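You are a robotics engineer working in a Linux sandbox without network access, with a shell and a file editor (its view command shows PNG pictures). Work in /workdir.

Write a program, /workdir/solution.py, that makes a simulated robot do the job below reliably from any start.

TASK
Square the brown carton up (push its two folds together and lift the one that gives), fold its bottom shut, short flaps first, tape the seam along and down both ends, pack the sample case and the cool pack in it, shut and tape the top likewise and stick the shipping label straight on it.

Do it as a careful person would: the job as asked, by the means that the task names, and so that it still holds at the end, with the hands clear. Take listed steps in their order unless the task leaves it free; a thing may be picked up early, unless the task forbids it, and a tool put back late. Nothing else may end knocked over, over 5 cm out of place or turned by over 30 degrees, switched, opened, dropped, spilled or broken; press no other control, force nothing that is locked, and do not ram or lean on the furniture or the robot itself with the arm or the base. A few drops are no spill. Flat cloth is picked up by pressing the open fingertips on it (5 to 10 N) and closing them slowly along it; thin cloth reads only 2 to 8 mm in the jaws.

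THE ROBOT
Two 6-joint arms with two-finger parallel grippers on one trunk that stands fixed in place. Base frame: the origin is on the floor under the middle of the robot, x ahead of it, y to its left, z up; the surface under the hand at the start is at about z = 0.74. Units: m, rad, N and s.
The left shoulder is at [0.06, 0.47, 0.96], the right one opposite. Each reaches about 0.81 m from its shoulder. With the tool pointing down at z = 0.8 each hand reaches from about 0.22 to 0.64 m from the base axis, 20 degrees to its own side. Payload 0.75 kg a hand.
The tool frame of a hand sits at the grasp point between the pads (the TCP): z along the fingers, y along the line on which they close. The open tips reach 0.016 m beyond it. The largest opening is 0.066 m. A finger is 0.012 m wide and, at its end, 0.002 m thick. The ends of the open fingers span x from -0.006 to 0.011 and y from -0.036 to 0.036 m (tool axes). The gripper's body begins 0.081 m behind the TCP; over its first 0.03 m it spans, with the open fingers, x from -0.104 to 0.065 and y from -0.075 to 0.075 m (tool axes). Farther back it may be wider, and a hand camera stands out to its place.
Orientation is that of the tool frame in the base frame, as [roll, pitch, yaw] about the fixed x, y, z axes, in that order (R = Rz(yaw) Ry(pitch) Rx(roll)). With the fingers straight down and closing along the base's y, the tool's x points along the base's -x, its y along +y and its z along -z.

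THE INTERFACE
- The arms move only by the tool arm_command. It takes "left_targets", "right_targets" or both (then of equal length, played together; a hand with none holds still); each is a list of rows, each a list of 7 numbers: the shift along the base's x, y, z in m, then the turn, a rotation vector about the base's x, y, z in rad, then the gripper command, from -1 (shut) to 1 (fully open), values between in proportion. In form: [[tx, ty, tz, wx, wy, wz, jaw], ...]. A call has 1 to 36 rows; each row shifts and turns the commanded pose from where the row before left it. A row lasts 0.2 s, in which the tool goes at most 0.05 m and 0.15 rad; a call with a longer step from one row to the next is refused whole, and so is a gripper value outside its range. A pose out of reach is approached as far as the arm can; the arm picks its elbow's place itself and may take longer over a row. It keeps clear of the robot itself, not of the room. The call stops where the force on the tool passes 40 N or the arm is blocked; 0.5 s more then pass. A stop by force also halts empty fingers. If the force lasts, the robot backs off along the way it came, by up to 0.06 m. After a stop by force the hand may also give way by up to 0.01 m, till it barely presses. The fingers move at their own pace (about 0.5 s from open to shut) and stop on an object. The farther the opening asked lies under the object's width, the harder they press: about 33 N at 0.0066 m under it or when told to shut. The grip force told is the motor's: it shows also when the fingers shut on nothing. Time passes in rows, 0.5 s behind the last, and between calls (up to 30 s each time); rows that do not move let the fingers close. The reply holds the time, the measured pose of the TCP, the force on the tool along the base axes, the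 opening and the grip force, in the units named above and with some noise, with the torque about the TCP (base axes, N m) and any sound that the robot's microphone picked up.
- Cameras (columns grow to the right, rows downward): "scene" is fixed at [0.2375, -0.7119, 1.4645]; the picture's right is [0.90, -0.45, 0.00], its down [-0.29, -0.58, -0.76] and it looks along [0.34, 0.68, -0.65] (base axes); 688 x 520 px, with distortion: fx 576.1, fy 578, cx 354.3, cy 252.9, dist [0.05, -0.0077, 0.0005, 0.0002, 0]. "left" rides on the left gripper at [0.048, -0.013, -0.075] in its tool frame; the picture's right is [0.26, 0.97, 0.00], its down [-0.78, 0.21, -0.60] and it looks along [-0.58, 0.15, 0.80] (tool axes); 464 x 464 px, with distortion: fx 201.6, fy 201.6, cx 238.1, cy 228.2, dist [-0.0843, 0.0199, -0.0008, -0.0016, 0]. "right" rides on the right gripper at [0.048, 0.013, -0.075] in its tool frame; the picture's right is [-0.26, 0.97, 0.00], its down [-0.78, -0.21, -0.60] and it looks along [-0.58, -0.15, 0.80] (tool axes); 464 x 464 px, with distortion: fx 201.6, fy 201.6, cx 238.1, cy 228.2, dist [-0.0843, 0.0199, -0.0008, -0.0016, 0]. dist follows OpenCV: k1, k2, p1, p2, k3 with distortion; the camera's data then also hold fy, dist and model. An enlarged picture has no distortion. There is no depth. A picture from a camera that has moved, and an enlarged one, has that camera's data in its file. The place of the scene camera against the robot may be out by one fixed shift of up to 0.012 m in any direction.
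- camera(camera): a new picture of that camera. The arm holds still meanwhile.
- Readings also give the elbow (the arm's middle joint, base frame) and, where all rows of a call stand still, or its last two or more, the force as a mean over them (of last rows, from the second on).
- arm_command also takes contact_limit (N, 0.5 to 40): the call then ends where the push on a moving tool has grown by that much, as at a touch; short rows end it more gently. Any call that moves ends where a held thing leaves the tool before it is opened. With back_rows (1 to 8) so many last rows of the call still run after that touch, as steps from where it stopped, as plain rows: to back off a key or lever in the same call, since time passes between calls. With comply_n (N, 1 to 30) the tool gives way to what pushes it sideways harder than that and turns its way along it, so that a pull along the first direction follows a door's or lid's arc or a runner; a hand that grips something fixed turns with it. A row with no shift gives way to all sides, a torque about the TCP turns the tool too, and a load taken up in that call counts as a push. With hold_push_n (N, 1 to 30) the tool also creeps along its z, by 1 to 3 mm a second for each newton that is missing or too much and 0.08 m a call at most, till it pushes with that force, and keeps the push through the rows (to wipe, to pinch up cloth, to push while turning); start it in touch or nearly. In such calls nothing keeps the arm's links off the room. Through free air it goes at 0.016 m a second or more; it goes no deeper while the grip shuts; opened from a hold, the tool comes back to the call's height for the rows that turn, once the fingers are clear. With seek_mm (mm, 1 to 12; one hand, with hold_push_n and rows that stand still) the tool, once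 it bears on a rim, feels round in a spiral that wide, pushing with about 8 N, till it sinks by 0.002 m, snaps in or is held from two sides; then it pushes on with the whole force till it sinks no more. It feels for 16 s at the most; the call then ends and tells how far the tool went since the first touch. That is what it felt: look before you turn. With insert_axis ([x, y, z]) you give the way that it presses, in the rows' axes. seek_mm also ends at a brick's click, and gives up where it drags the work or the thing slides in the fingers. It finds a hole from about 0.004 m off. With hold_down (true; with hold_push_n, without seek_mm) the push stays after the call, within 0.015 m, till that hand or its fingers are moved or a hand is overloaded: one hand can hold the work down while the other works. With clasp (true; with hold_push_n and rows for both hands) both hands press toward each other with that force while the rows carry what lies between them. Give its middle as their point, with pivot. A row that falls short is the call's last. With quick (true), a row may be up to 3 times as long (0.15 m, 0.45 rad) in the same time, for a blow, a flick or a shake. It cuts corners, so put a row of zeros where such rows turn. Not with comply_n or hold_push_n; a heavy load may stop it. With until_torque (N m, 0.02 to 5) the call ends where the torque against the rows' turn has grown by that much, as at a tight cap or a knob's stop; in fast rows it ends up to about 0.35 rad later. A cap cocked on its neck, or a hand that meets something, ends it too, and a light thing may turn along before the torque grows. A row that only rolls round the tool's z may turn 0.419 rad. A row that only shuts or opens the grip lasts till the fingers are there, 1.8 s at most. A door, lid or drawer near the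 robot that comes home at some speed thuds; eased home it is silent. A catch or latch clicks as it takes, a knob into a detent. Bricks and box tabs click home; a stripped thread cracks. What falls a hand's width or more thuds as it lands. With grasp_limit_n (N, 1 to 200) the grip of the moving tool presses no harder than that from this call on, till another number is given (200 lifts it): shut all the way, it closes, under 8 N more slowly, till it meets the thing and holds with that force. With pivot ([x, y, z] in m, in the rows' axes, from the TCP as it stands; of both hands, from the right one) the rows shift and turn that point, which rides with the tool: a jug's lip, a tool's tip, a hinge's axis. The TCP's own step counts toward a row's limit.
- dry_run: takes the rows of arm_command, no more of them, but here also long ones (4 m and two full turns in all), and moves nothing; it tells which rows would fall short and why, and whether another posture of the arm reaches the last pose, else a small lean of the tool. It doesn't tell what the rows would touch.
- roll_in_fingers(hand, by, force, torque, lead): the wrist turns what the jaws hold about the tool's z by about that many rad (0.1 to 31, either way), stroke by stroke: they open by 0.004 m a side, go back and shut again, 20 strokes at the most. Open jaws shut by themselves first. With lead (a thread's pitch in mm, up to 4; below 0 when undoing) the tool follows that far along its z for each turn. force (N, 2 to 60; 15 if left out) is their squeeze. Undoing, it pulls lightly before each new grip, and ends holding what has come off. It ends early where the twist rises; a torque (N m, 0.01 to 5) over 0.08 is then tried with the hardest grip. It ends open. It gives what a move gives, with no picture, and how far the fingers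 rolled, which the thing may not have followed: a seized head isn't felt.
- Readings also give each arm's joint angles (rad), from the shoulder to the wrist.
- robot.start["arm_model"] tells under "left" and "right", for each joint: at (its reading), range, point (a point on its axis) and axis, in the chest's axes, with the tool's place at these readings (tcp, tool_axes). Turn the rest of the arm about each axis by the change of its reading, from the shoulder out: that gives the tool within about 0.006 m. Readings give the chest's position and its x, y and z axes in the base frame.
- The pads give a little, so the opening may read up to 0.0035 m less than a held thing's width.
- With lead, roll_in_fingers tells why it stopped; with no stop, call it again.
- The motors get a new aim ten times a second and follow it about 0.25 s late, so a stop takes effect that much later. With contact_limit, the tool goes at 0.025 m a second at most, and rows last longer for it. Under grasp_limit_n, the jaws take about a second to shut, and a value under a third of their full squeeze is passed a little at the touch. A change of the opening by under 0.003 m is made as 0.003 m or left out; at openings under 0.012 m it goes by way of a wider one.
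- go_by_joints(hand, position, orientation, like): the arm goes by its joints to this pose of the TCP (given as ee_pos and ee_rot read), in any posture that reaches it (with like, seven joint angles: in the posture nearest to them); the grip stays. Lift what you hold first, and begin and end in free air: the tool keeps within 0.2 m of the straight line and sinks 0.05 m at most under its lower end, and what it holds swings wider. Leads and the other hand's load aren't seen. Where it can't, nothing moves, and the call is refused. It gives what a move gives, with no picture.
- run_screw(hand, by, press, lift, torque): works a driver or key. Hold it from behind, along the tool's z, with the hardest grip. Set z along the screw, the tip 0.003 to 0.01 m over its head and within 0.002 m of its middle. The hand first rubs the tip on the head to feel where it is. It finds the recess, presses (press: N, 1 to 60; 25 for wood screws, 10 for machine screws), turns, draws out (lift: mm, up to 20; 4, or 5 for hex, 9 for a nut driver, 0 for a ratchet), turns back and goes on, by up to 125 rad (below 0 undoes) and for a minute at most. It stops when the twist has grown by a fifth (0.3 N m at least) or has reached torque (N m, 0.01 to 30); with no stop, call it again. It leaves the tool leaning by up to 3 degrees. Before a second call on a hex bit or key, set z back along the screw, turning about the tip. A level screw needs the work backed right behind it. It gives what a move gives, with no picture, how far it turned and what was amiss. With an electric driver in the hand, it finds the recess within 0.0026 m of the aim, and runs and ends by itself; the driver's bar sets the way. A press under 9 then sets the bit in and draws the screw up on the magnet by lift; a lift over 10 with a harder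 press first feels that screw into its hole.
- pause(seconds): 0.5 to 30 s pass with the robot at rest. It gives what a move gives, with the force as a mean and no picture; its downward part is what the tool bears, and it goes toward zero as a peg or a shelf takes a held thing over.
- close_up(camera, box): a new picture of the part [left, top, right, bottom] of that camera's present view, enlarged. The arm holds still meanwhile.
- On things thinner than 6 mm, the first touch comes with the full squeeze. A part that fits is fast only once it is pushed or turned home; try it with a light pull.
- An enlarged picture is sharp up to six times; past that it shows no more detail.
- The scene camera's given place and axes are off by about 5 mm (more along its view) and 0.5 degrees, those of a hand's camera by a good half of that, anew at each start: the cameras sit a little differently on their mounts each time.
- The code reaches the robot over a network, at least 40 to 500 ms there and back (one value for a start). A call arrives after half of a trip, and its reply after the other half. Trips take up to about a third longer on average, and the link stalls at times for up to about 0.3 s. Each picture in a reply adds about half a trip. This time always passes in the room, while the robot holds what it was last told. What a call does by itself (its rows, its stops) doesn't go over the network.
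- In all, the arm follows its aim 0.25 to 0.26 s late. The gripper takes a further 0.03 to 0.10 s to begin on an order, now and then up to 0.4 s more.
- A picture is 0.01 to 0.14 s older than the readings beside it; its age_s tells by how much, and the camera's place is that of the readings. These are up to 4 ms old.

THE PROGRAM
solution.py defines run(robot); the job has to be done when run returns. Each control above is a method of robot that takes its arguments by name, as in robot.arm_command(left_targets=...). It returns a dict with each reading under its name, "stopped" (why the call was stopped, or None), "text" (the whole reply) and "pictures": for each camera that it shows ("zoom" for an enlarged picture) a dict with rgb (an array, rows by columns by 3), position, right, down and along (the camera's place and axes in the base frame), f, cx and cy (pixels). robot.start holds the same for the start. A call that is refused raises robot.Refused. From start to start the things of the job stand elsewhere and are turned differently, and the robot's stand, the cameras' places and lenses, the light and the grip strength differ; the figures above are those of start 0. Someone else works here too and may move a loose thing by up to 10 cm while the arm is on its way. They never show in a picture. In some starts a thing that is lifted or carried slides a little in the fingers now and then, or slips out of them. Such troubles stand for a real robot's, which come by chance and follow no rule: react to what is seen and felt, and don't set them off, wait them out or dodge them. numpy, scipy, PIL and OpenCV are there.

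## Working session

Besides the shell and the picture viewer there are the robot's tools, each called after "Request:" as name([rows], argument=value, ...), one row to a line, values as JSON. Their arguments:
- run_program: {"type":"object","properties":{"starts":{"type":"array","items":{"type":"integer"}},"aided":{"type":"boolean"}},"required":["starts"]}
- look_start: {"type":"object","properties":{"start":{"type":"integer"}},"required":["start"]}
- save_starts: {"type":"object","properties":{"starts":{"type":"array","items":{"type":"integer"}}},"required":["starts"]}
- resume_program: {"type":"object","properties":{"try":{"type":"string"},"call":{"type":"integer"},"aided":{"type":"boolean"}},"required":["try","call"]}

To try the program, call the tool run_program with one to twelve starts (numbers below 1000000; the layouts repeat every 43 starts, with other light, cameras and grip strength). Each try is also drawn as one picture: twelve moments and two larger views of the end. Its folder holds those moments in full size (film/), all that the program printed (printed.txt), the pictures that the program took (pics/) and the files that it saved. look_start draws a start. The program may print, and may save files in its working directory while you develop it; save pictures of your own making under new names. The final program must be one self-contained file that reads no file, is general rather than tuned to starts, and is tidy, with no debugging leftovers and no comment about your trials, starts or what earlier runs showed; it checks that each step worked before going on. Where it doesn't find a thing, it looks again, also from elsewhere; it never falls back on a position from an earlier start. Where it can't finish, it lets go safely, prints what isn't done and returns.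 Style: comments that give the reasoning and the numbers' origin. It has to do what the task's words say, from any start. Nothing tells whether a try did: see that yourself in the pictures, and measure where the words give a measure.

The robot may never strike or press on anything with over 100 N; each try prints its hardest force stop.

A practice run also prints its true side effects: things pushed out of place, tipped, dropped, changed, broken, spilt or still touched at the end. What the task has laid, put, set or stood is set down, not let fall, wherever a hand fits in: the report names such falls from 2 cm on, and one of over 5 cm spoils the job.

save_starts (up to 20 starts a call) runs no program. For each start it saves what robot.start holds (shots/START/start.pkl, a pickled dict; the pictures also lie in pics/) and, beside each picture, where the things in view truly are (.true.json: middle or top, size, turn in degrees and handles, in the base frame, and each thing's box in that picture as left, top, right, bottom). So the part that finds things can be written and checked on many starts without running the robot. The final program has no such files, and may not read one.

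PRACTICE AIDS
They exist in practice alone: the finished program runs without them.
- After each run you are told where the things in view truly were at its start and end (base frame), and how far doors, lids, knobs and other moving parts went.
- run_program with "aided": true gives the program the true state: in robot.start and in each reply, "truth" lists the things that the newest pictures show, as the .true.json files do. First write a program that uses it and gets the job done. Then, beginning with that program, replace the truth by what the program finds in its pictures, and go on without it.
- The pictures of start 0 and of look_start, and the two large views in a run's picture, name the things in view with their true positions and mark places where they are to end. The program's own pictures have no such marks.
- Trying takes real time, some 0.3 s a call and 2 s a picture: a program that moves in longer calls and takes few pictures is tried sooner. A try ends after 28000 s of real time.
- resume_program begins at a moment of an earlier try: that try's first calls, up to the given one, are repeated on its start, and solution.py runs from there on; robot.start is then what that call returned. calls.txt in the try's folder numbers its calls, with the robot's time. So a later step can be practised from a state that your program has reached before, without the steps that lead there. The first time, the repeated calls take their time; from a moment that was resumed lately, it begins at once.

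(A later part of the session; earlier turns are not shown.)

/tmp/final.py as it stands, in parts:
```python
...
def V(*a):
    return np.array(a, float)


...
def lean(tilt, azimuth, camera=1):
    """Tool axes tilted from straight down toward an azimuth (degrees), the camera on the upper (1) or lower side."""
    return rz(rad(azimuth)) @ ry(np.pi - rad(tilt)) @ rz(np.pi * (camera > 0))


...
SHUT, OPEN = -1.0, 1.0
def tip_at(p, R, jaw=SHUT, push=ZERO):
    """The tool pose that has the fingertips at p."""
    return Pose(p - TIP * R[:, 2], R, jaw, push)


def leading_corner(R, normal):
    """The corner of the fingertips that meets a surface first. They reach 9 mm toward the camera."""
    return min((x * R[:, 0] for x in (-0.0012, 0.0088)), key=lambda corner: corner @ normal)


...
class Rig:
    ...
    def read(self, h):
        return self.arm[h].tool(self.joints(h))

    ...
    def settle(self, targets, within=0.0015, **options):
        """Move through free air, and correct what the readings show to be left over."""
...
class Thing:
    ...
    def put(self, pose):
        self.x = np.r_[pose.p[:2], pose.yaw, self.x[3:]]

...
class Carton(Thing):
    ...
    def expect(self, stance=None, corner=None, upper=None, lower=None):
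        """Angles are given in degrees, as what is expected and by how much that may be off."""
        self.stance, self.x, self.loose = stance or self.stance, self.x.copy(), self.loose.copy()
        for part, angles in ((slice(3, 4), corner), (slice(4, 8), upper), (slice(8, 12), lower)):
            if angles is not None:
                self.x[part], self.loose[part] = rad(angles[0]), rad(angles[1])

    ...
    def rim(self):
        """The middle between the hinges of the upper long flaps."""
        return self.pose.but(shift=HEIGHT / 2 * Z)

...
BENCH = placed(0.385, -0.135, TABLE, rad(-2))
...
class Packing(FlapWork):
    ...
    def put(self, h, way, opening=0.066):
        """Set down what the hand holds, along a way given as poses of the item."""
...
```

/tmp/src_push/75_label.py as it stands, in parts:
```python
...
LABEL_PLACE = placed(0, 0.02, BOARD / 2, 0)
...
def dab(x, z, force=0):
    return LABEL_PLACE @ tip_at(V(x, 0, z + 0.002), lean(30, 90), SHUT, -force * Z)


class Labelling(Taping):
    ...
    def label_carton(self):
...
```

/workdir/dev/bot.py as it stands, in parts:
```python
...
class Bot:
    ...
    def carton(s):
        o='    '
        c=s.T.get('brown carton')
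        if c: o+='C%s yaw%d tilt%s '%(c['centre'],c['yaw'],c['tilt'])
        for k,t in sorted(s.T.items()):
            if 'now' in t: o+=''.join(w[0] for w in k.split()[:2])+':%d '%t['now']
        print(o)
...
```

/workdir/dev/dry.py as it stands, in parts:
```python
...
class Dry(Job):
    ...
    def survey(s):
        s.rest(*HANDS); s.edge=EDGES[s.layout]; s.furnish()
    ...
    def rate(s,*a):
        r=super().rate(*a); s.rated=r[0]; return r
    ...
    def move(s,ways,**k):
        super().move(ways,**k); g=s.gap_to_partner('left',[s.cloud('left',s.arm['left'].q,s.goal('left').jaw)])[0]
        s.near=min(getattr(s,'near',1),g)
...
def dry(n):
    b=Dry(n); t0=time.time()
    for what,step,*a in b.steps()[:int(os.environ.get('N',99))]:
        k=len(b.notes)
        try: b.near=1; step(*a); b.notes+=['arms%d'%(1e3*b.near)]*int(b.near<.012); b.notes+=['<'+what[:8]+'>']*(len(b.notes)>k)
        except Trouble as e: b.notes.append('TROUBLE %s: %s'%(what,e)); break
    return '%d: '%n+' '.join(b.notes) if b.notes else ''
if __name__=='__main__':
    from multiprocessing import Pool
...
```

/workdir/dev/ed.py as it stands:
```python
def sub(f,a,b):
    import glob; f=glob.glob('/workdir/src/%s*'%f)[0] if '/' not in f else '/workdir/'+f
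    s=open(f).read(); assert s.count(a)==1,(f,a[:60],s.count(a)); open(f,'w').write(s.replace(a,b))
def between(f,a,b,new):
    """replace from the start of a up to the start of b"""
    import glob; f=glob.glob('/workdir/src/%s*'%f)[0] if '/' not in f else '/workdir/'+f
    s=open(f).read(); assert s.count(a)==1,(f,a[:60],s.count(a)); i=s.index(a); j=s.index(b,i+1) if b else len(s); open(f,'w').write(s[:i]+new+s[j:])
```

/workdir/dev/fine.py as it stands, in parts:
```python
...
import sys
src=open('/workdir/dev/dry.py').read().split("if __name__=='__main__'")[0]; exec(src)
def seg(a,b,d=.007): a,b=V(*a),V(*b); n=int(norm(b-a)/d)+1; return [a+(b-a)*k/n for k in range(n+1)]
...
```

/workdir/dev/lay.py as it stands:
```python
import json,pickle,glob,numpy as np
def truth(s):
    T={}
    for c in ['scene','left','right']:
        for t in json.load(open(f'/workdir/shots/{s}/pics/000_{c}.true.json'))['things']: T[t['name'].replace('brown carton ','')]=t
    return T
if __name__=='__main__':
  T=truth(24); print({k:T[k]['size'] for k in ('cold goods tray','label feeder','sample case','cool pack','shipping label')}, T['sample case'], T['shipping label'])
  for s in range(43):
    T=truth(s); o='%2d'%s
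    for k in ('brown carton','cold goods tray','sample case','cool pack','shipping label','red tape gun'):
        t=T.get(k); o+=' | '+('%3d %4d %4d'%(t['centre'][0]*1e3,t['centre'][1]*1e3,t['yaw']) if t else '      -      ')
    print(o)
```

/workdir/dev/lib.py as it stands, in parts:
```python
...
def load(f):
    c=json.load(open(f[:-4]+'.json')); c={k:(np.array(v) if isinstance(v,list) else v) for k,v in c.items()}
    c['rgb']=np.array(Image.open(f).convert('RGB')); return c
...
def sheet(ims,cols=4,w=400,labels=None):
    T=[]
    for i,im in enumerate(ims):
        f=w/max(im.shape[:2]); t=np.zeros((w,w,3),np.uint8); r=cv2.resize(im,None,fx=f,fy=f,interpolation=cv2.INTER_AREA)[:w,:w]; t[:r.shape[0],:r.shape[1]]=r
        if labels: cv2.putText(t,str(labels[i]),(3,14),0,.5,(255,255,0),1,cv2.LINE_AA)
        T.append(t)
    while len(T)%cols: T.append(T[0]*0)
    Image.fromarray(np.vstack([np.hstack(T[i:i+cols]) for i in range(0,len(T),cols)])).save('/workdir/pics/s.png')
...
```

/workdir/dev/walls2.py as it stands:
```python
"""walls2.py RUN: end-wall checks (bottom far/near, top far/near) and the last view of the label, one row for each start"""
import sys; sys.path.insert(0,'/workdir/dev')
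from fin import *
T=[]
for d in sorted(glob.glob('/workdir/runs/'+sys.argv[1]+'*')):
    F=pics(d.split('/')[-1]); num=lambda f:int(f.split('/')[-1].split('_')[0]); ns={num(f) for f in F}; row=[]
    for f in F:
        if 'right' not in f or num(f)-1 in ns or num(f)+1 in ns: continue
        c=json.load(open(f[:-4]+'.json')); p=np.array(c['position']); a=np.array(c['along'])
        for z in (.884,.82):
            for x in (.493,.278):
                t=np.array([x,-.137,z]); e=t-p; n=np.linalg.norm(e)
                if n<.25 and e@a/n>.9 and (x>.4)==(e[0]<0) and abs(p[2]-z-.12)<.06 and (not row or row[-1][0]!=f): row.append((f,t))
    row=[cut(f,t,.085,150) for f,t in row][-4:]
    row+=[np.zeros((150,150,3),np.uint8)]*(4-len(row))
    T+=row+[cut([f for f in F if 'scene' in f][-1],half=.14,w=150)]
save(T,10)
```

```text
truly, at the start (base frame, m): brown carton middle [0.406, -0.194, 0.742], turned -101.0 degrees; sample case middle [0.472, 0.071, 0.771], turned -85.0 degrees; brown carton inside top [0.362, -0.186, 0.816], turned -101.0 degrees; cool pack middle [0.368, 0.062, 0.761], turned -85.0 degrees; shipping label middle [0.606, 0.064, 0.815], turned -69.0 degrees; cold goods tray middle [0.42, 0.066, 0.748], turned -85.0 degrees; brown carton back wall middle [0.38, -0.337, 0.751], turned to 178.0 degrees (shut 90.0, open 0.0); brown carton back top flap middle [0.466, -0.353, 0.751], turned to 0.0 degrees (shut 90.0, open 0.0); brown carton back bottom flap middle [0.294, -0.321, 0.751], turned to 0.0 degrees (shut 90.0, open 0.0); brown carton front top flap middle [0.492, -0.21, 0.742], turned to 0.0 degrees (shut 90.0, open 0.0); brown carton left top flap middle [0.494, -0.177, 0.748], turned to 0.0 degrees (shut 90.0, open 0.0); brown carton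 left wall middle [0.412, -0.162, 0.748], turned to 2.0 degrees (shut 90.0, open 0.0); brown carton left bottom flap middle [0.33, -0.147, 0.748], turned to 0.0 degrees (shut 90.0, open 0.0); brown carton front bottom flap middle [0.32, -0.178, 0.742], turned to 0.0 degrees (shut 90.0, open 0.0); red tape gun middle [0.445, -0.557, 0.769], turned 10.0 degrees; label feeder middle [0.631, 0.073, 0.777], turned -69.0 degrees
truly, at the end (base frame, m): brown carton middle [0.384, -0.212, 0.792], turned 176.0 degrees; shipping label middle [0.389, -0.111, 0.845], turned -92.0 degrees; brown carton front top flap middle [0.386, -0.175, 0.843], turned to 90.2 degrees (shut 90.0, open 0.0); brown carton right top flap middle [0.316, -0.131, 0.839], turned to 89.9 degrees (shut 90.0, open 0.0); brown carton left top flap middle [0.455, -0.144, 0.839], turned to 90.0 degrees (shut 90.0, open 0.0); brown carton back top flap middle [0.384, -0.1, 0.843], turned to 90.3 degrees (shut 90.0, open 0.0); cold goods tray middle [0.42, 0.067, 0.748], turned -85.0 degrees; brown carton right wall middle [0.279, -0.13, 0.792], turned to 87.3 degrees (shut 90.0, open 0.0); brown carton back wall middle [0.387, -0.063, 0.792], turned to 92.7 degrees (shut 90.0, open 0.0); red tape gun middle [0.435, -0.556, 0.769], turned 12.0 degrees; brown carton left wall middle [0.492, -0.144, 0.792], turned to 87.3 degrees (shut 90.0, open 0.0); label feeder middle [0.631, 0.073, 0.777], turned -68.0 degrees
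truly, parts that move: brown carton back wall turns from 90 (shut) to 0 (open) degrees: 178 at the start, 45 to 178 on the way, 92.7 at the end; brown carton back top flap turns from 90 (shut) to 0 (open) degrees: 0 at the start, -81.3 to 90.3 on the way, 90.3 at the end; brown carton back bottom flap turns from 90 (shut) to 0 (open) degrees: 0 at the start, -0.6 to 90.4 on the way, 90 at the end; brown carton front top flap turns from 90 (shut) to 0 (open) degrees: 0 at the start, -70.7 to 90.4 on the way, 90.2 at the end; brown carton left top flap turns from 90 (shut) to 0 (open) degrees: 0 at the start, 0 to 144.7 on the way, 90 at the end; brown carton left wall turns from 90 (shut) to 0 (open) degrees: 2 at the start, 2 to 135 on the way, 87.3 at the end; brown carton left bottom flap turns from 90 (shut) to 0 (open) degrees: 0 at the start, 0 to 153.5 on the way, 89.7 at the end; brown carton front bottom flap turns from 90 (shut) to 0 (open) degrees: 0 at the start, -2.1 to 90.4 on the way, 90 at the end
The carton is packed, taped and labelled.

start 3302: the program ran to its end; ended at 1315 s after 759 calls; force stops 0; side effects: none; picture: runs/128_start3302/film.png
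truly, at the start (base frame, m): sample case middle [0.384, 0.079, 0.771], turned -176.0 degrees; brown carton inside top [0.414, -0.143, 0.816], turned -82.0 degrees; cool pack middle [0.377, 0.183, 0.761], turned -176.0 degrees; shipping label middle [0.599, 0.085, 0.815], turned -84.0 degrees; brown carton left bottom flap middle [0.371, -0.115, 0.748], turned to 0.0 degrees (shut 90.0, open 0.0); brown carton front bottom flap middle [0.372, -0.148, 0.742], turned to 0.0 degrees (shut 90.0, open 0.0); brown carton left wall middle [0.454, -0.105, 0.748], turned to 2.0 degrees (shut 90.0, open 0.0); brown carton back bottom flap middle [0.391, -0.292, 0.751], turned to 0.0 degrees (shut 90.0, open 0.0); brown carton back wall middle [0.478, -0.281, 0.751], turned to 178.0 degrees (shut 90.0, open 0.0); brown carton left top flap middle [0.537, -0.094, 0.748], turned to 0.0 degrees (shut 90.0, open 0.0); brown carton front top flap middle [0.545, -0.125, 0.742], turned to 0.0 degrees (shut 90.0, open 0.0); brown carton back top flap middle [0.564, -0.269, 0.751], turned to 0.0 degrees (shut 90.0, open 0.0); cold goods tray middle [0.381, 0.131, 0.748], turned -176.0 degrees; label feeder middle [0.625, 0.087, 0.777], turned -84.0 degrees; red tape gun middle [0.468, -0.503, 0.769], turned -23.0 degrees
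truly, at the end (base frame, m): brown carton middle [0.385, -0.213, 0.792], turned 176.0 degrees; shipping label middle [0.388, -0.113, 0.845], turned -94.0 degrees; brown carton front top flap middle [0.387, -0.176, 0.843], turned to 90.1 degrees (shut 90.0, open 0.0); brown carton right top flap middle [0.317, -0.132, 0.839], turned to 90.0 degrees (shut 90.0, open 0.0); cold goods tray middle [0.381, 0.131, 0.748], turned -176.0 degrees; brown carton left top flap middle [0.457, -0.145, 0.839], turned to 90.0 degrees (shut 90.0, open 0.0); brown carton back top flap middle [0.386, -0.101, 0.843], turned to 90.3 degrees (shut 90.0, open 0.0); brown carton right wall middle [0.28, -0.131, 0.792], turned to 87.4 degrees (shut 90.0, open 0.0); brown carton back wall middle [0.389, -0.064, 0.792], turned to 92.6 degrees (shut 90.0, open 0.0); red tape gun middle [0.462, -0.495, 0.769], turned -21.0 degrees; brown carton left wall middle [0.494, -0.146, 0.792], turned to 87.4 degrees (shut 90.0, open 0.0); label feeder middle [0.625, 0.087, 0.777], turned -84.0 degrees
truly, parts that move: brown carton left bottom flap turns from 90 (shut) to 0 (open) degrees: 0 at the start, 0 to 154 on the way, 89.7 at the end; brown carton front bottom flap turns from 90 (shut) to 0 (open) degrees: 0 at the start, -2.3 to 90.4 on the way, 90 at the end; brown carton left wall turns from 90 (shut) to 0 (open) degrees: 2 at the start, 2 to 134 on the way, 87.4 at the end; brown carton back bottom flap turns from 90 (shut) to 0 (open) degrees: 0 at the start, 0 to 90.4 on the way, 90 at the end; brown carton back wall turns from 90 (shut) to 0 (open) degrees: 178 at the start, 46 to 178 on the way, 92.6 at the end; brown carton left top flap turns from 90 (shut) to 0 (open) degrees: 0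 at the start, 0 to 147.9 on the way, 90 at the end; brown carton front top flap turns from 90 (shut) to 0 (open) degrees: 0 at the start, -70.1 to 90.4 on the way, 90.1 at the end; brown carton back top flap turns from 90 (shut) to 0 (open) degrees: 0 at the start, -69.7 to 90.4 on the way, 90.3 at the end
The carton is packed, taped and labelled.

start 3307: the program ran to its end; ended at 1240 s after 766 calls; force stops 0; side effects: none; picture: runs/128_start3307/film.png
truly, at the start (base frame, m): sample case middle [0.414, 0.12, 0.771], turned -90.0 degrees; brown carton inside top [0.322, -0.128, 0.816], turned -90.0 degrees; cool pack middle [0.31, 0.12, 0.761], turned -90.0 degrees; shipping label middle [0.536, 0.09, 0.815], turned -90.0 degrees; brown carton left bottom flap middle [0.283, -0.095, 0.748], turned to 0.0 degrees (shut 90.0, open 0.0); brown carton front bottom flap middle [0.279, -0.128, 0.742], turned to 0.0 degrees (shut 90.0, open 0.0); brown carton left wall middle [0.367, -0.095, 0.748], turned to 2.0 degrees (shut 90.0, open 0.0); brown carton back bottom flap middle [0.279, -0.273, 0.751], turned to 0.0 degrees (shut 90.0, open 0.0); brown carton back wall middle [0.367, -0.273, 0.751], turned to 178.0 degrees (shut 90.0, open 0.0); brown carton left top flap middle [0.451, -0.095, 0.748], turned to 0.0 degrees (shut 90.0, open 0.0); brown carton front top flap middle [0.455, -0.128, 0.742], turned to 0.0 degrees (shut 90.0, open 0.0); brown carton back top flap middle [0.455, -0.273, 0.751], turned to 0.0 degrees (shut 90.0, open 0.0); cold goods tray middle [0.362, 0.12, 0.748], turned -90.0 degrees; label feeder middle [0.562, 0.09, 0.777], turned -90.0 degrees; red tape gun middle [0.407, -0.5, 0.769], turned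 0.0 degrees
truly, at the end (base frame, m): brown carton middle [0.383, -0.212, 0.792], turned 176.0 degrees; shipping label middle [0.386, -0.116, 0.845], turned -94.0 degrees; brown carton front top flap middle [0.385, -0.175, 0.843], turned to 90.1 degrees (shut 90.0, open 0.0); brown carton right top flap middle [0.315, -0.131, 0.839], turned to 89.9 degrees (shut 90.0, open 0.0); cold goods tray middle [0.362, 0.12, 0.748], turned -90.0 degrees; red tape gun middle [0.399, -0.495, 0.769], turned 2.0 degrees; brown carton left top flap middle [0.455, -0.143, 0.839], turned to 89.9 degrees (shut 90.0, open 0.0); brown carton back top flap middle [0.384, -0.1, 0.843], turned to 90.2 degrees (shut 90.0, open 0.0); brown carton right wall middle [0.278, -0.13, 0.792], turned to 87.5 degrees (shut 90.0, open 0.0); brown carton back wall middle [0.387, -0.063, 0.792], turned to 92.5 degrees (shut 90.0, open 0.0); brown carton left wall middle [0.492, -0.144, 0.792], turned to 87.5 degrees (shut 90.0, open 0.0); label feeder middle [0.562, 0.09, 0.777], turned -90.0 degrees
truly, parts that move: brown carton left bottom flap turns from 90 (shut) to 0 (open) degrees: 0 at the start, 0 to 155 on the way, 89.7 at the end; brown carton front bottom flap turns from 90 (shut) to 0 (open) degrees: 0 at the start, -2 to 90.4 on the way, 90 at the end; brown carton left wall turns from 90 (shut) to 0 (open) degrees: 2 at the start, 2 to 135 on the way, 87.5 at the end; brown carton back bottom flap turns from 90 (shut) to 0 (open) degrees: 0 at the start, 0 to 90.4 on the way, 90 at the end; brown carton back wall turns from 90 (shut) to 0 (open) degrees: 178 at the start, 45 to 178 on the way, 92.5 at the end; brown carton left top flap turns from 90 (shut) to 0 (open) degrees: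 0 at the start, 0 to 145.7 on the way, 89.9 at the end; brown carton front top flap turns from 90 (shut) to 0 (open) degrees: 0 at the start, -65.1 to 90.3 on the way, 90.1 at the end; brown carton back top flap turns from 90 (shut) to 0 (open) degrees: 0 at the start, -84.7 to 90.4 on the way, 90.2 at the end
The carton is packed, taped and labelled.
```

```bash
cd /workdir; python3 dev/walls2.py 128; cp pics/s.png pics/s128.png; cat src/75_label.py; tail -50 runs/128_start3289/calls.txt | awk '{printf "%s:%s ",$1,$4}'; ls runs/128_start3289/pics | grep png | tail -22 | tr '\n' ' '
```

```text
# ---------------------------------------------------------------- the label

LABEL_CORNER = V(-0.049, 0.038, 0)
# Lengthwise on the left long flap, as the leaflet shows it, in the axes of the rim.
LABEL_PLACE = placed(0, 0.02, BOARD / 2, 0)
PEELING = ((-0.005, 0.012), (-0.015, 0.03), (-0.03, 0.07), (-0.04, 0.11))
# The far end droops and lands first; drawing back as the hand sinks lays the rest without a buckle.
LAYING = ((0.013, 0.1), (0.013, 0.055), (0.012, 0.036), (0.005, 0.025), (0.001, 0.014))
# How it hangs from its corner, from where it would be if it were stiff.
DROOP = Pose(V(-0.006, 0.001, -0.015), rz(rad(2.7)) @ ry(rad(16)) @ rx(rad(14)))


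def label_pinch(pitch, azimuth):
    """The left fingers above and below the label's near left corner, which overhangs the feeder."""
    return Pose(LABEL_CORNER, lean(90 - pitch, azimuth) @ rz(SQUARE), SHUT)


def peeling(pitch, azimuth):
    """The way to the label's corner and up with it, in its axes."""
    pinch = label_pinch(pitch, azimuth).but(jaw=jaw_for(0.03))
    back = pinch.but(shift=-0.04 * pinch.R[:, 2])
    return [back.but(shift=0.06 * Z), back, pinch] + [pinch.but(shift=V(x, 0, z), jaw=SHUT) for x, z in PEELING]


def dab(x, z, force=0):
    return LABEL_PLACE @ tip_at(V(x, 0, z + 0.002), lean(30, 90), SHUT, -force * Z)


class Labelling(Taping):
    peeled_by = None        # the left hand's way, while it holds the label
    label_laid = label_pressed = False

    def see_label(self, expected, spread, views):
        """Where the label is, if it shows near its expected pose; spread is in its own axes."""
        fit = Fit(lambda d: self.label.shape_at(expected @ nudged(d)), np.zeros(6), spread, views)
        return expected @ nudged(fit.x) if fit.share > Label.least_share and fit.met > 20 else None

    def laying(self, grasp):
        return [self.carton.rim @ LABEL_PLACE @ grasp.but(shift=V(x, 0, z)) for x, z in LAYING]

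    def peel_label(self):
        label = self.label
        pitch, azimuth = self.fetch('left', label, {(p, a): (peeling(p, a), self.laying(label_pinch(4, a)))
                                                    for a in (-75, -60, -45, -30) for p in (10, 16, 22)})
        self.settle(dict(left=label.pose @ peeling(pitch, azimuth)[1]))
        self.confirm(label, ('scene', 'left'))
        self.peeled_by = [label.pose @ pose for pose in peeling(pitch, azimuth)]
        self.settle(dict(left=self.peeled_by[2]), step=0.01)
        self.grip('left', SHUT, 20)
        self.hold('left', Label(label.name), label_pinch(4, azimuth), 0, point=LABEL_CORNER)
        self.move(dict(left=self.peeled_by[3:]), step=0.006)

    def put_label_back(self):
        held = self.arm['left'].held
        if held and isinstance(held[0], Label):
            way = self.peeled_by[::-1]
            self.travel('left', way[0])
            self.move(dict(left=way[:-2]), step=0.006)
            self.release('left', 0.03)
            self.move(dict(left=way[-2:]), step=0.01)

    def lay_label(self):
        """The right hand pins the label's far end before the left one lets go."""
        carton, (_, grasp) = self.carton, self.arm['left'].held
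        way = self.laying(grasp)
        self.travel('left', way[0], self.rate('left', way, [carton])[1])
        self.confirm(carton, ('scene', 'right'))
        self.settle(dict(left=self.laying(grasp)[1]))
        views, hanging = [self.view(name) for name in ('scene', 'right')], self.read('left') @ grasp.inv() @ DROOP
        seen = self.see_label(hanging, [0.008] * 3 + [0.15, 0.15, 0.2], views)
        if seen:        # it may have turned about the pinch; 2 degrees of that may be the picture's error
            turned = wrap(seen.yaw - hanging.yaw)
            grasp = Pose(grasp.p, rz(np.clip(turned, rad(-2), rad(2)) - turned) @ grasp.R, SHUT)
            self.settle(dict(left=self.laying(grasp)[1]))
        elif self.see_label(self.label.pose, [0.005] * 3 + [0.02] * 3, views):
            self.release('left', 0.03)
            raise Trouble('the label has not come off its feeder')
        self.move(dict(left=self.laying(grasp)[2:]), step=0.004)
        way = [carton.rim @ pose for pose in (dab(0.045, 0.06), dab(0.045, 0))]
        self.travel('right', way[0], self.rate('right', way, [carton])[1])
        self.settle(dict(right=way[1].but(shift=0.015 * Z)))
        self.move(dict(right=[way[1], way[1].but(push=-6 * Z)]), step=0.005)
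        self.release('left', 0.012)
        self.label_laid, pose = True, self.goal('left')
        self.move(dict(left=[pose.but(shift=-0.05 * pose.R[:, 2]), pose.but(shift=0.05 * Z - 0.1 * pose.R[:, 2])]), step=0.008)
        self.move(dict(right=[way[1], way[0]]), step=0.008)

    def press_label(self):
        """Stroking would drag the carton along, so the label is dabbed down strip by strip."""
        carton = self.carton
        self.approach(carton, lambda: carton.rim, right={0: [dab(0.045, 0.06), dab(0.045, 0), dab(-0.05, 0)]})
        self.settle(dict(right=carton.rim @ dab(0.03, 0.012)))
        way = [dab(x, z, force) for x in np.linspace(0.03, -0.05, 6) for z, force in ((0.008, 0), (0, 0), (0, 6), (0, 0), (0.008, 0))]
        self.move(dict(right=[carton.rim @ pose for pose in way + [dab(-0.05, 0.08)]]), step=0.008)
        self.label_pressed = True

    def check_label(self):
        self.rest(*HANDS)
        self.find(self.carton)
        place, spread = self.carton.rim @ LABEL_PLACE, (0.015, 0.015, 0.001, 0.01, 0.01, 0.2)
        seen = self.see_label(place, spread, [self.view(name) for name in CAMERAS])
        for h in HANDS:
            if not seen:
                view = self.view_from_elsewhere(h, place.p, 0.25)
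                seen = view and self.see_label(place, spread, [view])
                self.rest(h)
        if not seen or abs(wrap(seen.yaw - place.yaw)) > rad(6):
            raise Trouble('the label is not seen lying straight on the carton')

    def label_carton(self):
        if not self.label_laid:
            self.find(self.carton)
            if not self.arm['left'].held:
                self.peel_label()
            self.lay_label()
        if not self.label_pressed:
            self.press_label()
        self.check_label()
768:camera 769:camera 770:camera 771:arm_command 772:camera 773:camera 774:arm_command 775:arm_command 776:camera 777:camera 778:arm_command 779:arm_command 780:arm_command 781:arm_command 782:arm_command 783:arm_command 784:camera 785:camera 786:arm_command 787:arm_command 788:arm_command 789:camera 790:camera 791:arm_command 792:arm_command 793:arm_command 794:arm_command 795:arm_command 796:arm_command 797:arm_command 798:arm_command 799:arm_command 800:arm_command 801:arm_command 802:arm_command 803:camera 804:camera 805:camera 806:arm_command 807:arm_command 808:arm_command 809:arm_command 810:arm_command 811:arm_command 812:camera 813:camera 814:camera 815:camera 816:camera 817:camera 796_right.png 799_right.png 801_scene.png 802_left.png 803_right.png 805_left.png 806_scene.png 809_scene.png 810_left.png 817_scene.png 818_right.png 822_scene.png 823_right.png 836_scene.png 837_left.png 838_right.png 845_scene.png 846_left.png 847_right.png 848_scene.png 849_left.png 850_right.png 
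```

View /workdir/pics/s128.png

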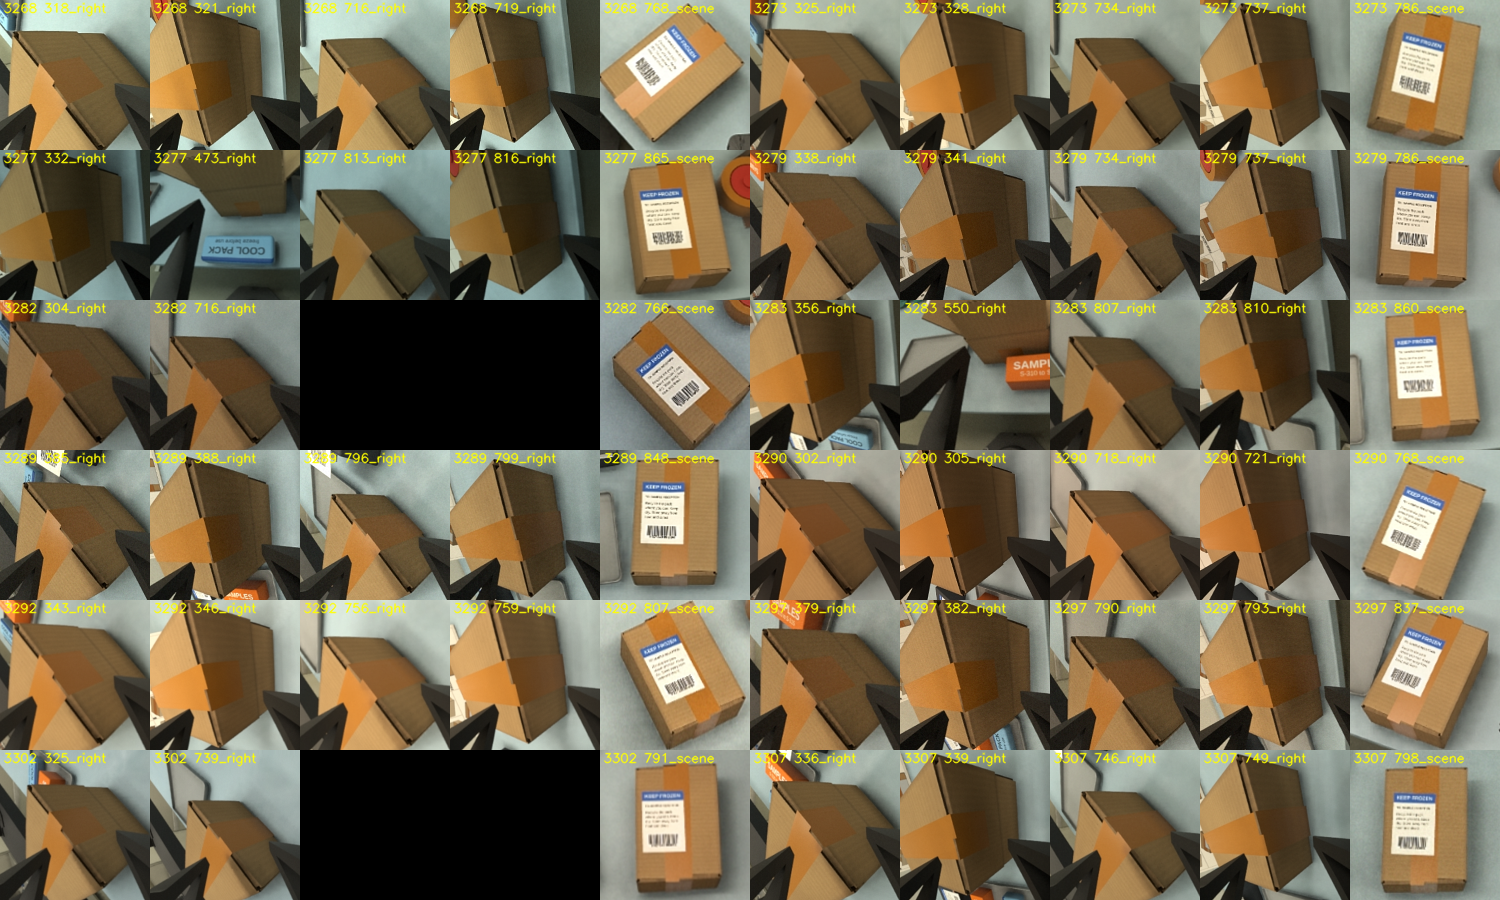

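```bash
cd /workdir; cat > /tmp/s1.py <<'E'
exec(open('/workdir/dev/lib.py').read())
L=[('3277','329_right'),('3282','307_right'),('3282','719_right'),('3283','353_right'),('3302','328_right'),('3302','742_right')]
ims=[np.array(Image.open('/workdir/runs/128_start%s/pics/%s.png'%x).convert('RGB')) for x in L]
def around(s,n,half=.085):
    c=load('/workdir/runs/128_start%s/pics/%s.png'%(s,n)); d=V(.388,-.114,.845)-c['position']; z=d@c['along']
    u=c['cx']+c['f']*(d@c['right'])/z; v=c['cy']+c['f']*(d@c['down'])/z; w=int(2*half*c['f']/z)
    return cv2.resize(cv2.getRectSubPix(c['rgb'],(w,w),(float(u),float(v))),(400,400),interpolation=cv2.INTER_CUBIC)
M=[('3289',n) for n in('836_scene','837_left','838_right','848_scene','849_left','850_right')]
sheet(ims+[around(*m) for m in M],4,380,['%s %s'%x for x in L+M])
E
python3 /tmp/s1.py
```

```text
(no output)
```

View /workdir/pics/s.png

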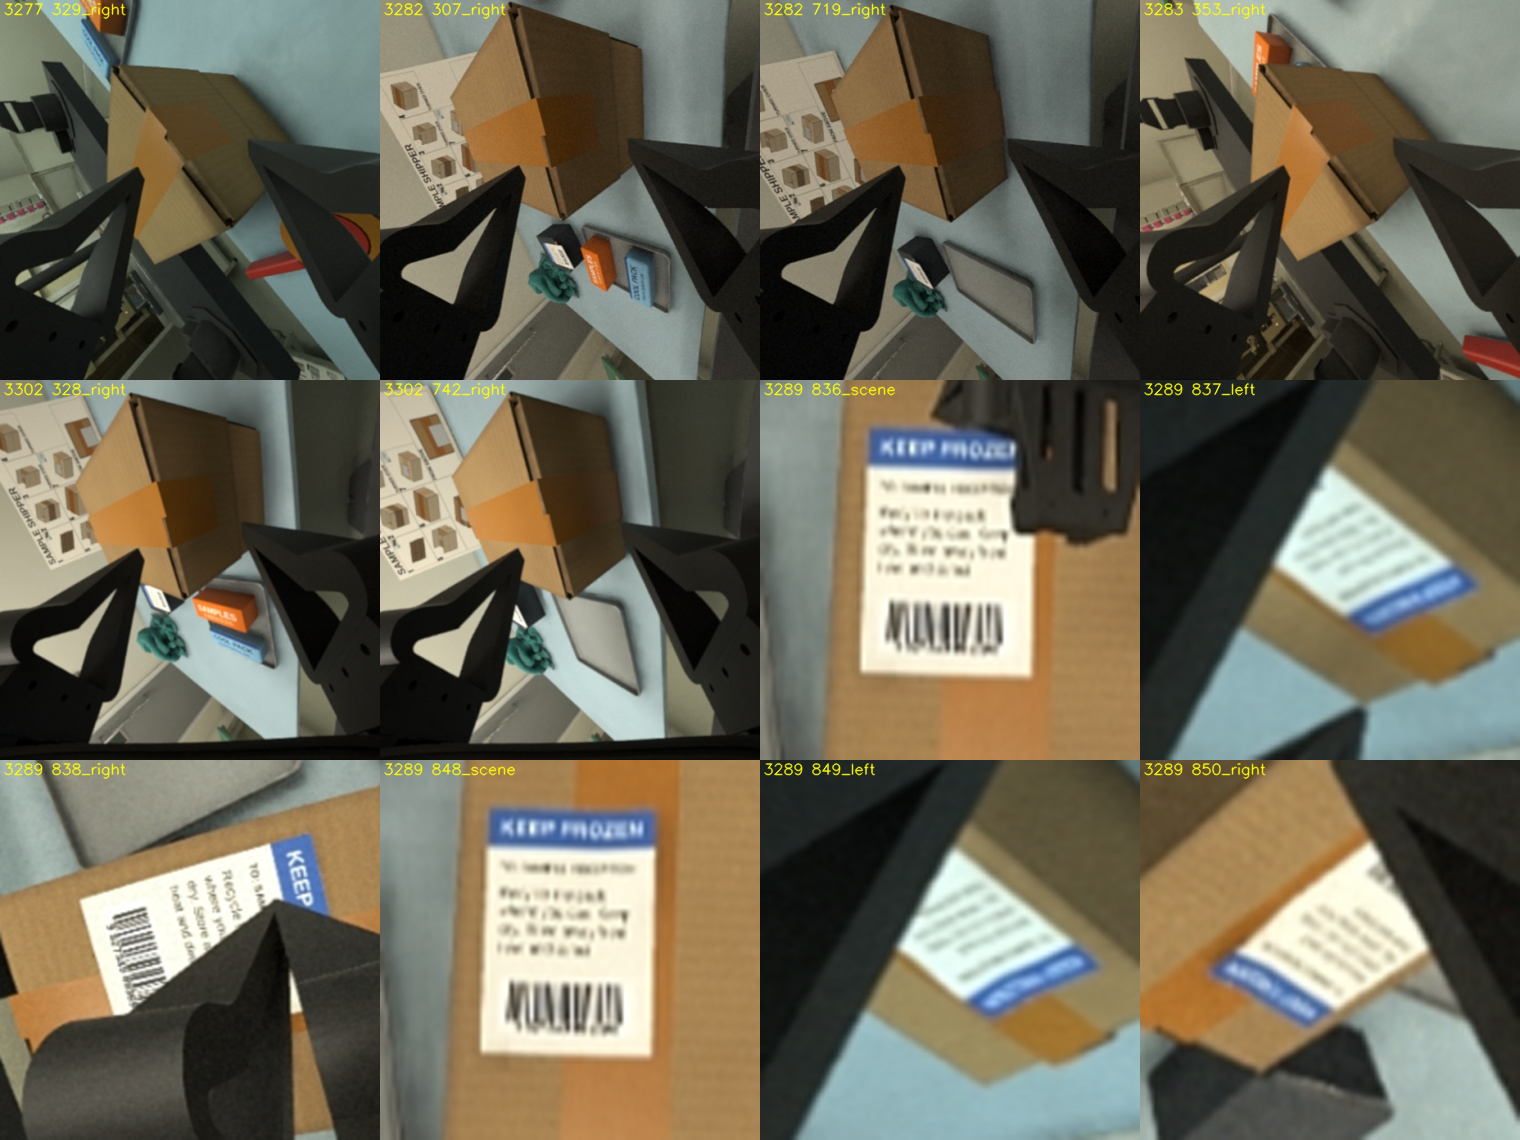

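```bash
cd /workdir; ls runs/128_start3290/pics | grep png | tail -16 | tr '\n' ' '; cat > /tmp/s1.py <<'E'
exec(open('/workdir/dev/lib.py').read())
import os
def around(s,n,p,half=.085):
    c=load('/workdir/runs/128_start%s/pics/%s.png'%(s,n)); d=V(*p)-c['position']; z=d@c['along']
    u=c['cx']+c['f']*(d@c['right'])/z; v=c['cy']+c['f']*(d@c['down'])/z; w=int(2*half*c['f']/z)
    return cv2.resize(cv2.getRectSubPix(c['rgb'],(w,w),(float(u),float(v))),(400,400),interpolation=cv2.INTER_CUBIC)
ims=[];lab=[]
for s in (3289,3290,3307):
    F=sorted(f[:-4] for f in os.listdir('/workdir/runs/128_start%d/pics'%s) if f.endswith('png'))
    for k,p in ((-13,(.388,-.114,.94)),(-12,(.388,-.114,.94)),(-11,(.388,-.114,.88)),(-10,(.388,-.114,.88)),(-1,(.388,-.114,.845))):
        ims.append(around(s,F[k],p,.1 if k<-1 else .07)); lab.append('%d %s'%(s,F[k]))
sheet(ims,5,300,lab)
E
python3 /tmp/s1.py
```

```text
(no output)
```

View /workdir/pics/s.png

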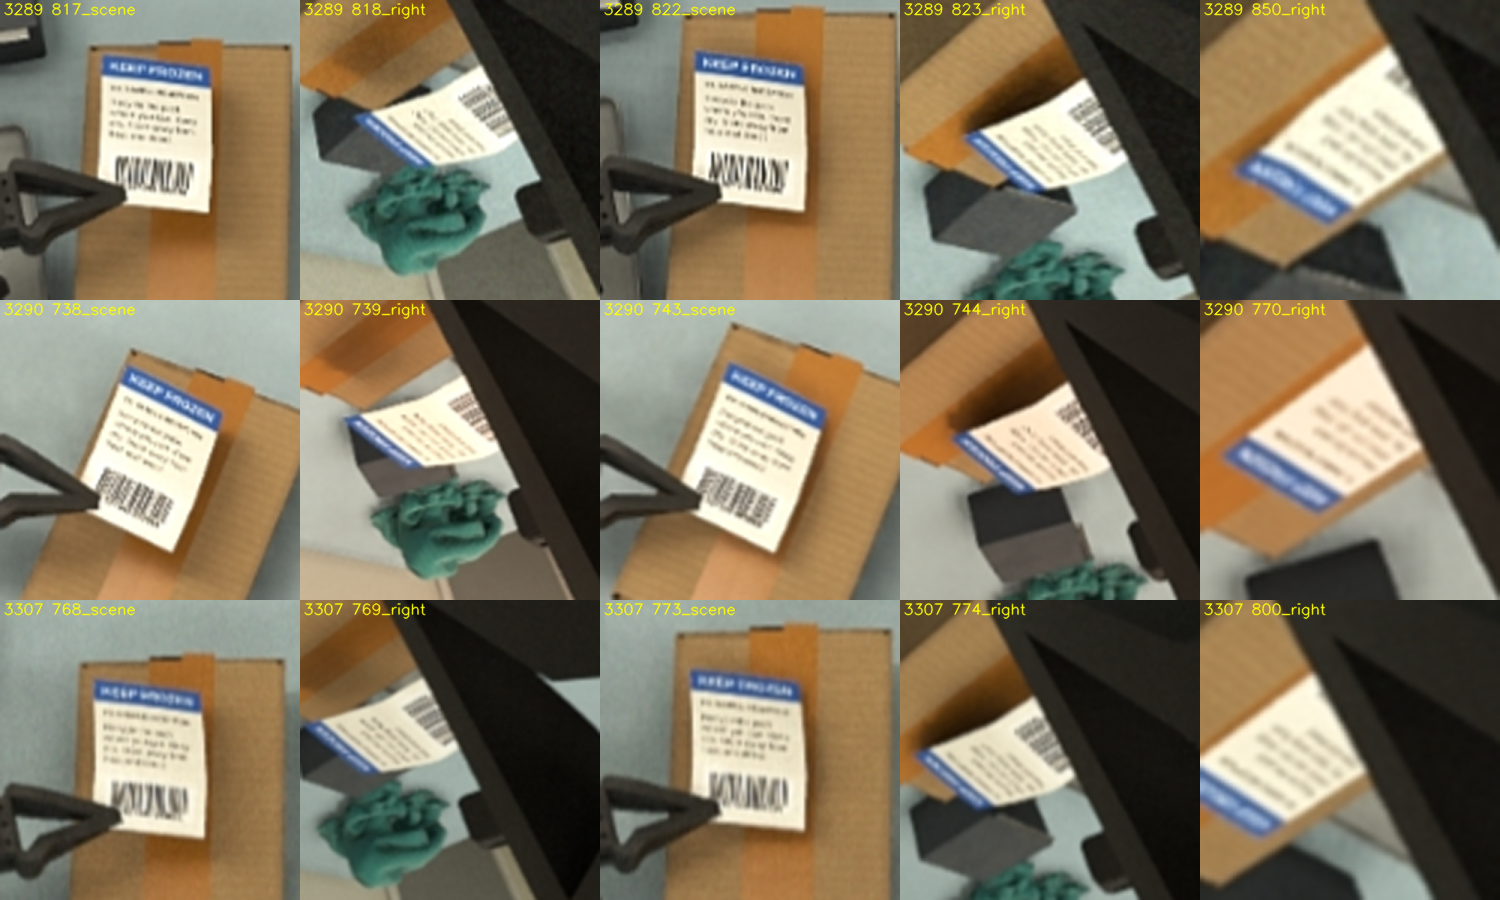

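```bash
cd /workdir; python3 - <<'E'
exec(open('/workdir/dev/ed.py').read())
sub('75','''def dab(x, z, force=0):
    return LABEL_PLACE @ tip_at(V(x, 0, z + 0.002), lean(30, 90), SHUT, -force * Z)''','''def dab(x, z, force=0, y=0):
    return LABEL_PLACE @ tip_at(V(x, y, z + 0.002), lean(30, 90), SHUT, -force * Z)''')
sub('75','''so the label is dabbed down strip by strip."""''','''so the label is dabbed down: along its middle, then along each edge."""''')
sub('75','''        way = [dab(x, z, force) for x in np.linspace(0.03, -0.05, 6) for z, force in ((0.008, 0), (0, 0), (0, 6), (0, 0), (0.008, 0))]
        self.move(dict(right=[carton.rim @ pose for pose in way + [dab(-0.05, 0.08)]]), step=0.008)
''','''        for y, first in ((0, 0.03), (-0.026, 0.048), (0.026, 0.048)):
            way = [dab(x, z, force, y) for x in np.linspace(first, -0.05, 6) for z, force in ((0.008, 0), (0, 0), (0, 6), (0, 0), (0.008, 0))]
            self.move(dict(right=[carton.rim @ pose for pose in [dab(first, 0.015, y=y)] + way + [dab(-0.05, 0.015, y=y)]]), step=0.008)
        self.move(dict(right=carton.rim @ dab(-0.05, 0.08)))
''')
E
cat > /tmp/e.py <<'E'
src=open('/workdir/dev/dry.py').read().split("if __name__=='__main__'")[0]; exec(src)
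print(lean(30,90), leading_corner(lean(30,90),Z))
for n in (0,21):
    b=Dry(n); b.survey(); c=b.carton; c.expect('upright',corner=(90,1),upper=(90,1),lower=(90,1)); c.put(BENCH)
    print([round(b.rate('right',[c.rim@dab(x,0,0,y) for x in (.048,-.05)],[c])[0],2) for y in (0,-.026,.026)]); b.label_carton(); print(b.notes,b.calls)
E
python3 /tmp/e.py; grep -n "def press_label" -A12 src/75_label.py
```

```text
[[-0.    1.    0.  ]
 [ 0.87  0.    0.5 ]
 [ 0.5   0.   -0.87]] [ 0. -0. -0.]
[0.25, 0.25, 0.25]
88:    def press_label(self):
89-        """Stroking would drag the carton along, so the label is dabbed down: along its middle, then along each edge."""
90-        carton = self.carton
91-        self.approach(carton, lambda: carton.rim, right={0: [dab(0.045, 0.06), dab(0.045, 0), dab(-0.05, 0)]})
92-        self.settle(dict(right=carton.rim @ dab(0.03, 0.012)))
93-        for y, first in ((0, 0.03), (-0.026, 0.048), (0.026, 0.048)):
94-            way = [dab(x, z, force, y) for x in np.linspace(first, -0.05, 6) for z, force in ((0.008, 0), (0, 0), (0, 6), (0, 0), (0.008, 0))]
95-            self.move(dict(right=[carton.rim @ pose for pose in [dab(first, 0.015, y=y)] + way + [dab(-0.05, 0.015, y=y)]]), step=0.008)
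96-        self.move(dict(right=carton.rim @ dab(-0.05, 0.08)))
97-        self.label_pressed = True
98-
99-    def check_label(self):
100-        self.rest(*HANDS)Traceback (most recent call last):
  File "/tmp/e.py", line 5, in <module>
    print([round(b.rate('right',[c.rim@dab(x,0,0,y) for x in (.048,-.05)],[c])[0],2) for y in (0,-.026,.026)]); b.label_carton(); print(b.notes,b.calls)
                                                                                                                ~~~~~~~~~~~~~~^^
  File "<string>", line 116, in label_carton
  File "<string>", line 43, in peel_label
  File "<string>", line 325, in fetch
Trouble: the left hand has no room to bring the shipping label
```

```bash
cd /workdir; python3 - <<'E'
exec(open('/workdir/dev/ed.py').read())
between('75','''        self.settle(dict(right=carton.rim @ dab(0.03, 0.012)))''','''        self.label_pressed = True''','''        for y in (0, -0.026, 0.026):
            self.settle(dict(right=carton.rim @ dab(0.046, 0.012, y=y)))
            way = [dab(x, z, force, y) for x in np.linspace(0.046, -0.05, 7) for z, force in ((0.008, 0), (0, 0), (0, 6), (0, 0), (0.008, 0))]
            self.move(dict(right=[carton.rim @ pose for pose in way + [dab(-0.05, 0.025, y=y)]]), step=0.008)
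        self.move(dict(right=carton.rim @ dab(-0.05, 0.08)))
''')
E
grep -n "def press_label" -A12 src/75_label.py; OMP_NUM_THREADS=1 python3 dev/dry.py 0 21; cat src/*.py > /tmp/final.py; python3 dev/unused.py; cp /tmp/final.py solution.py; cp solution.py dev/final_v5.py; python3 -m py_compile solution.py
```

```text
88:    def press_label(self):
89-        """Stroking would drag the carton along, so the label is dabbed down: along its middle, then along each edge."""
90-        carton = self.carton
91-        self.approach(carton, lambda: carton.rim, right={0: [dab(0.045, 0.06), dab(0.045, 0), dab(-0.05, 0)]})
92-        for y in (0, -0.026, 0.026):
93-            self.settle(dict(right=carton.rim @ dab(0.046, 0.012, y=y)))
94-            way = [dab(x, z, force, y) for x in np.linspace(0.046, -0.05, 7) for z, force in ((0.008, 0), (0, 0), (0, 6), (0, 0), (0.008, 0))]
95-            self.move(dict(right=[carton.rim @ pose for pose in way + [dab(-0.05, 0.025, y=y)]]), step=0.008)
96-        self.move(dict(right=carton.rim @ dab(-0.05, 0.08)))
97-        self.label_pressed = True
98-
99-    def check_label(self):
100-        self.rest(*HANDS)
0: drag[ 4. 40.]0 <square t> arms-1 <tape the> (5) <pack the> (4) arms-1 <tape the> arms-1 <stick th>
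21: drag[ 62. -20.]0 6/4 <square t> 5/10 <turn it > arms-1 <tape the> 2/18 <stand it> (5) <pack the> 1 <pack the> (4) arms-1 <tape the> arms-1 <stick th>
unused run 2499
local unused share_needed x 788
145 2511
```

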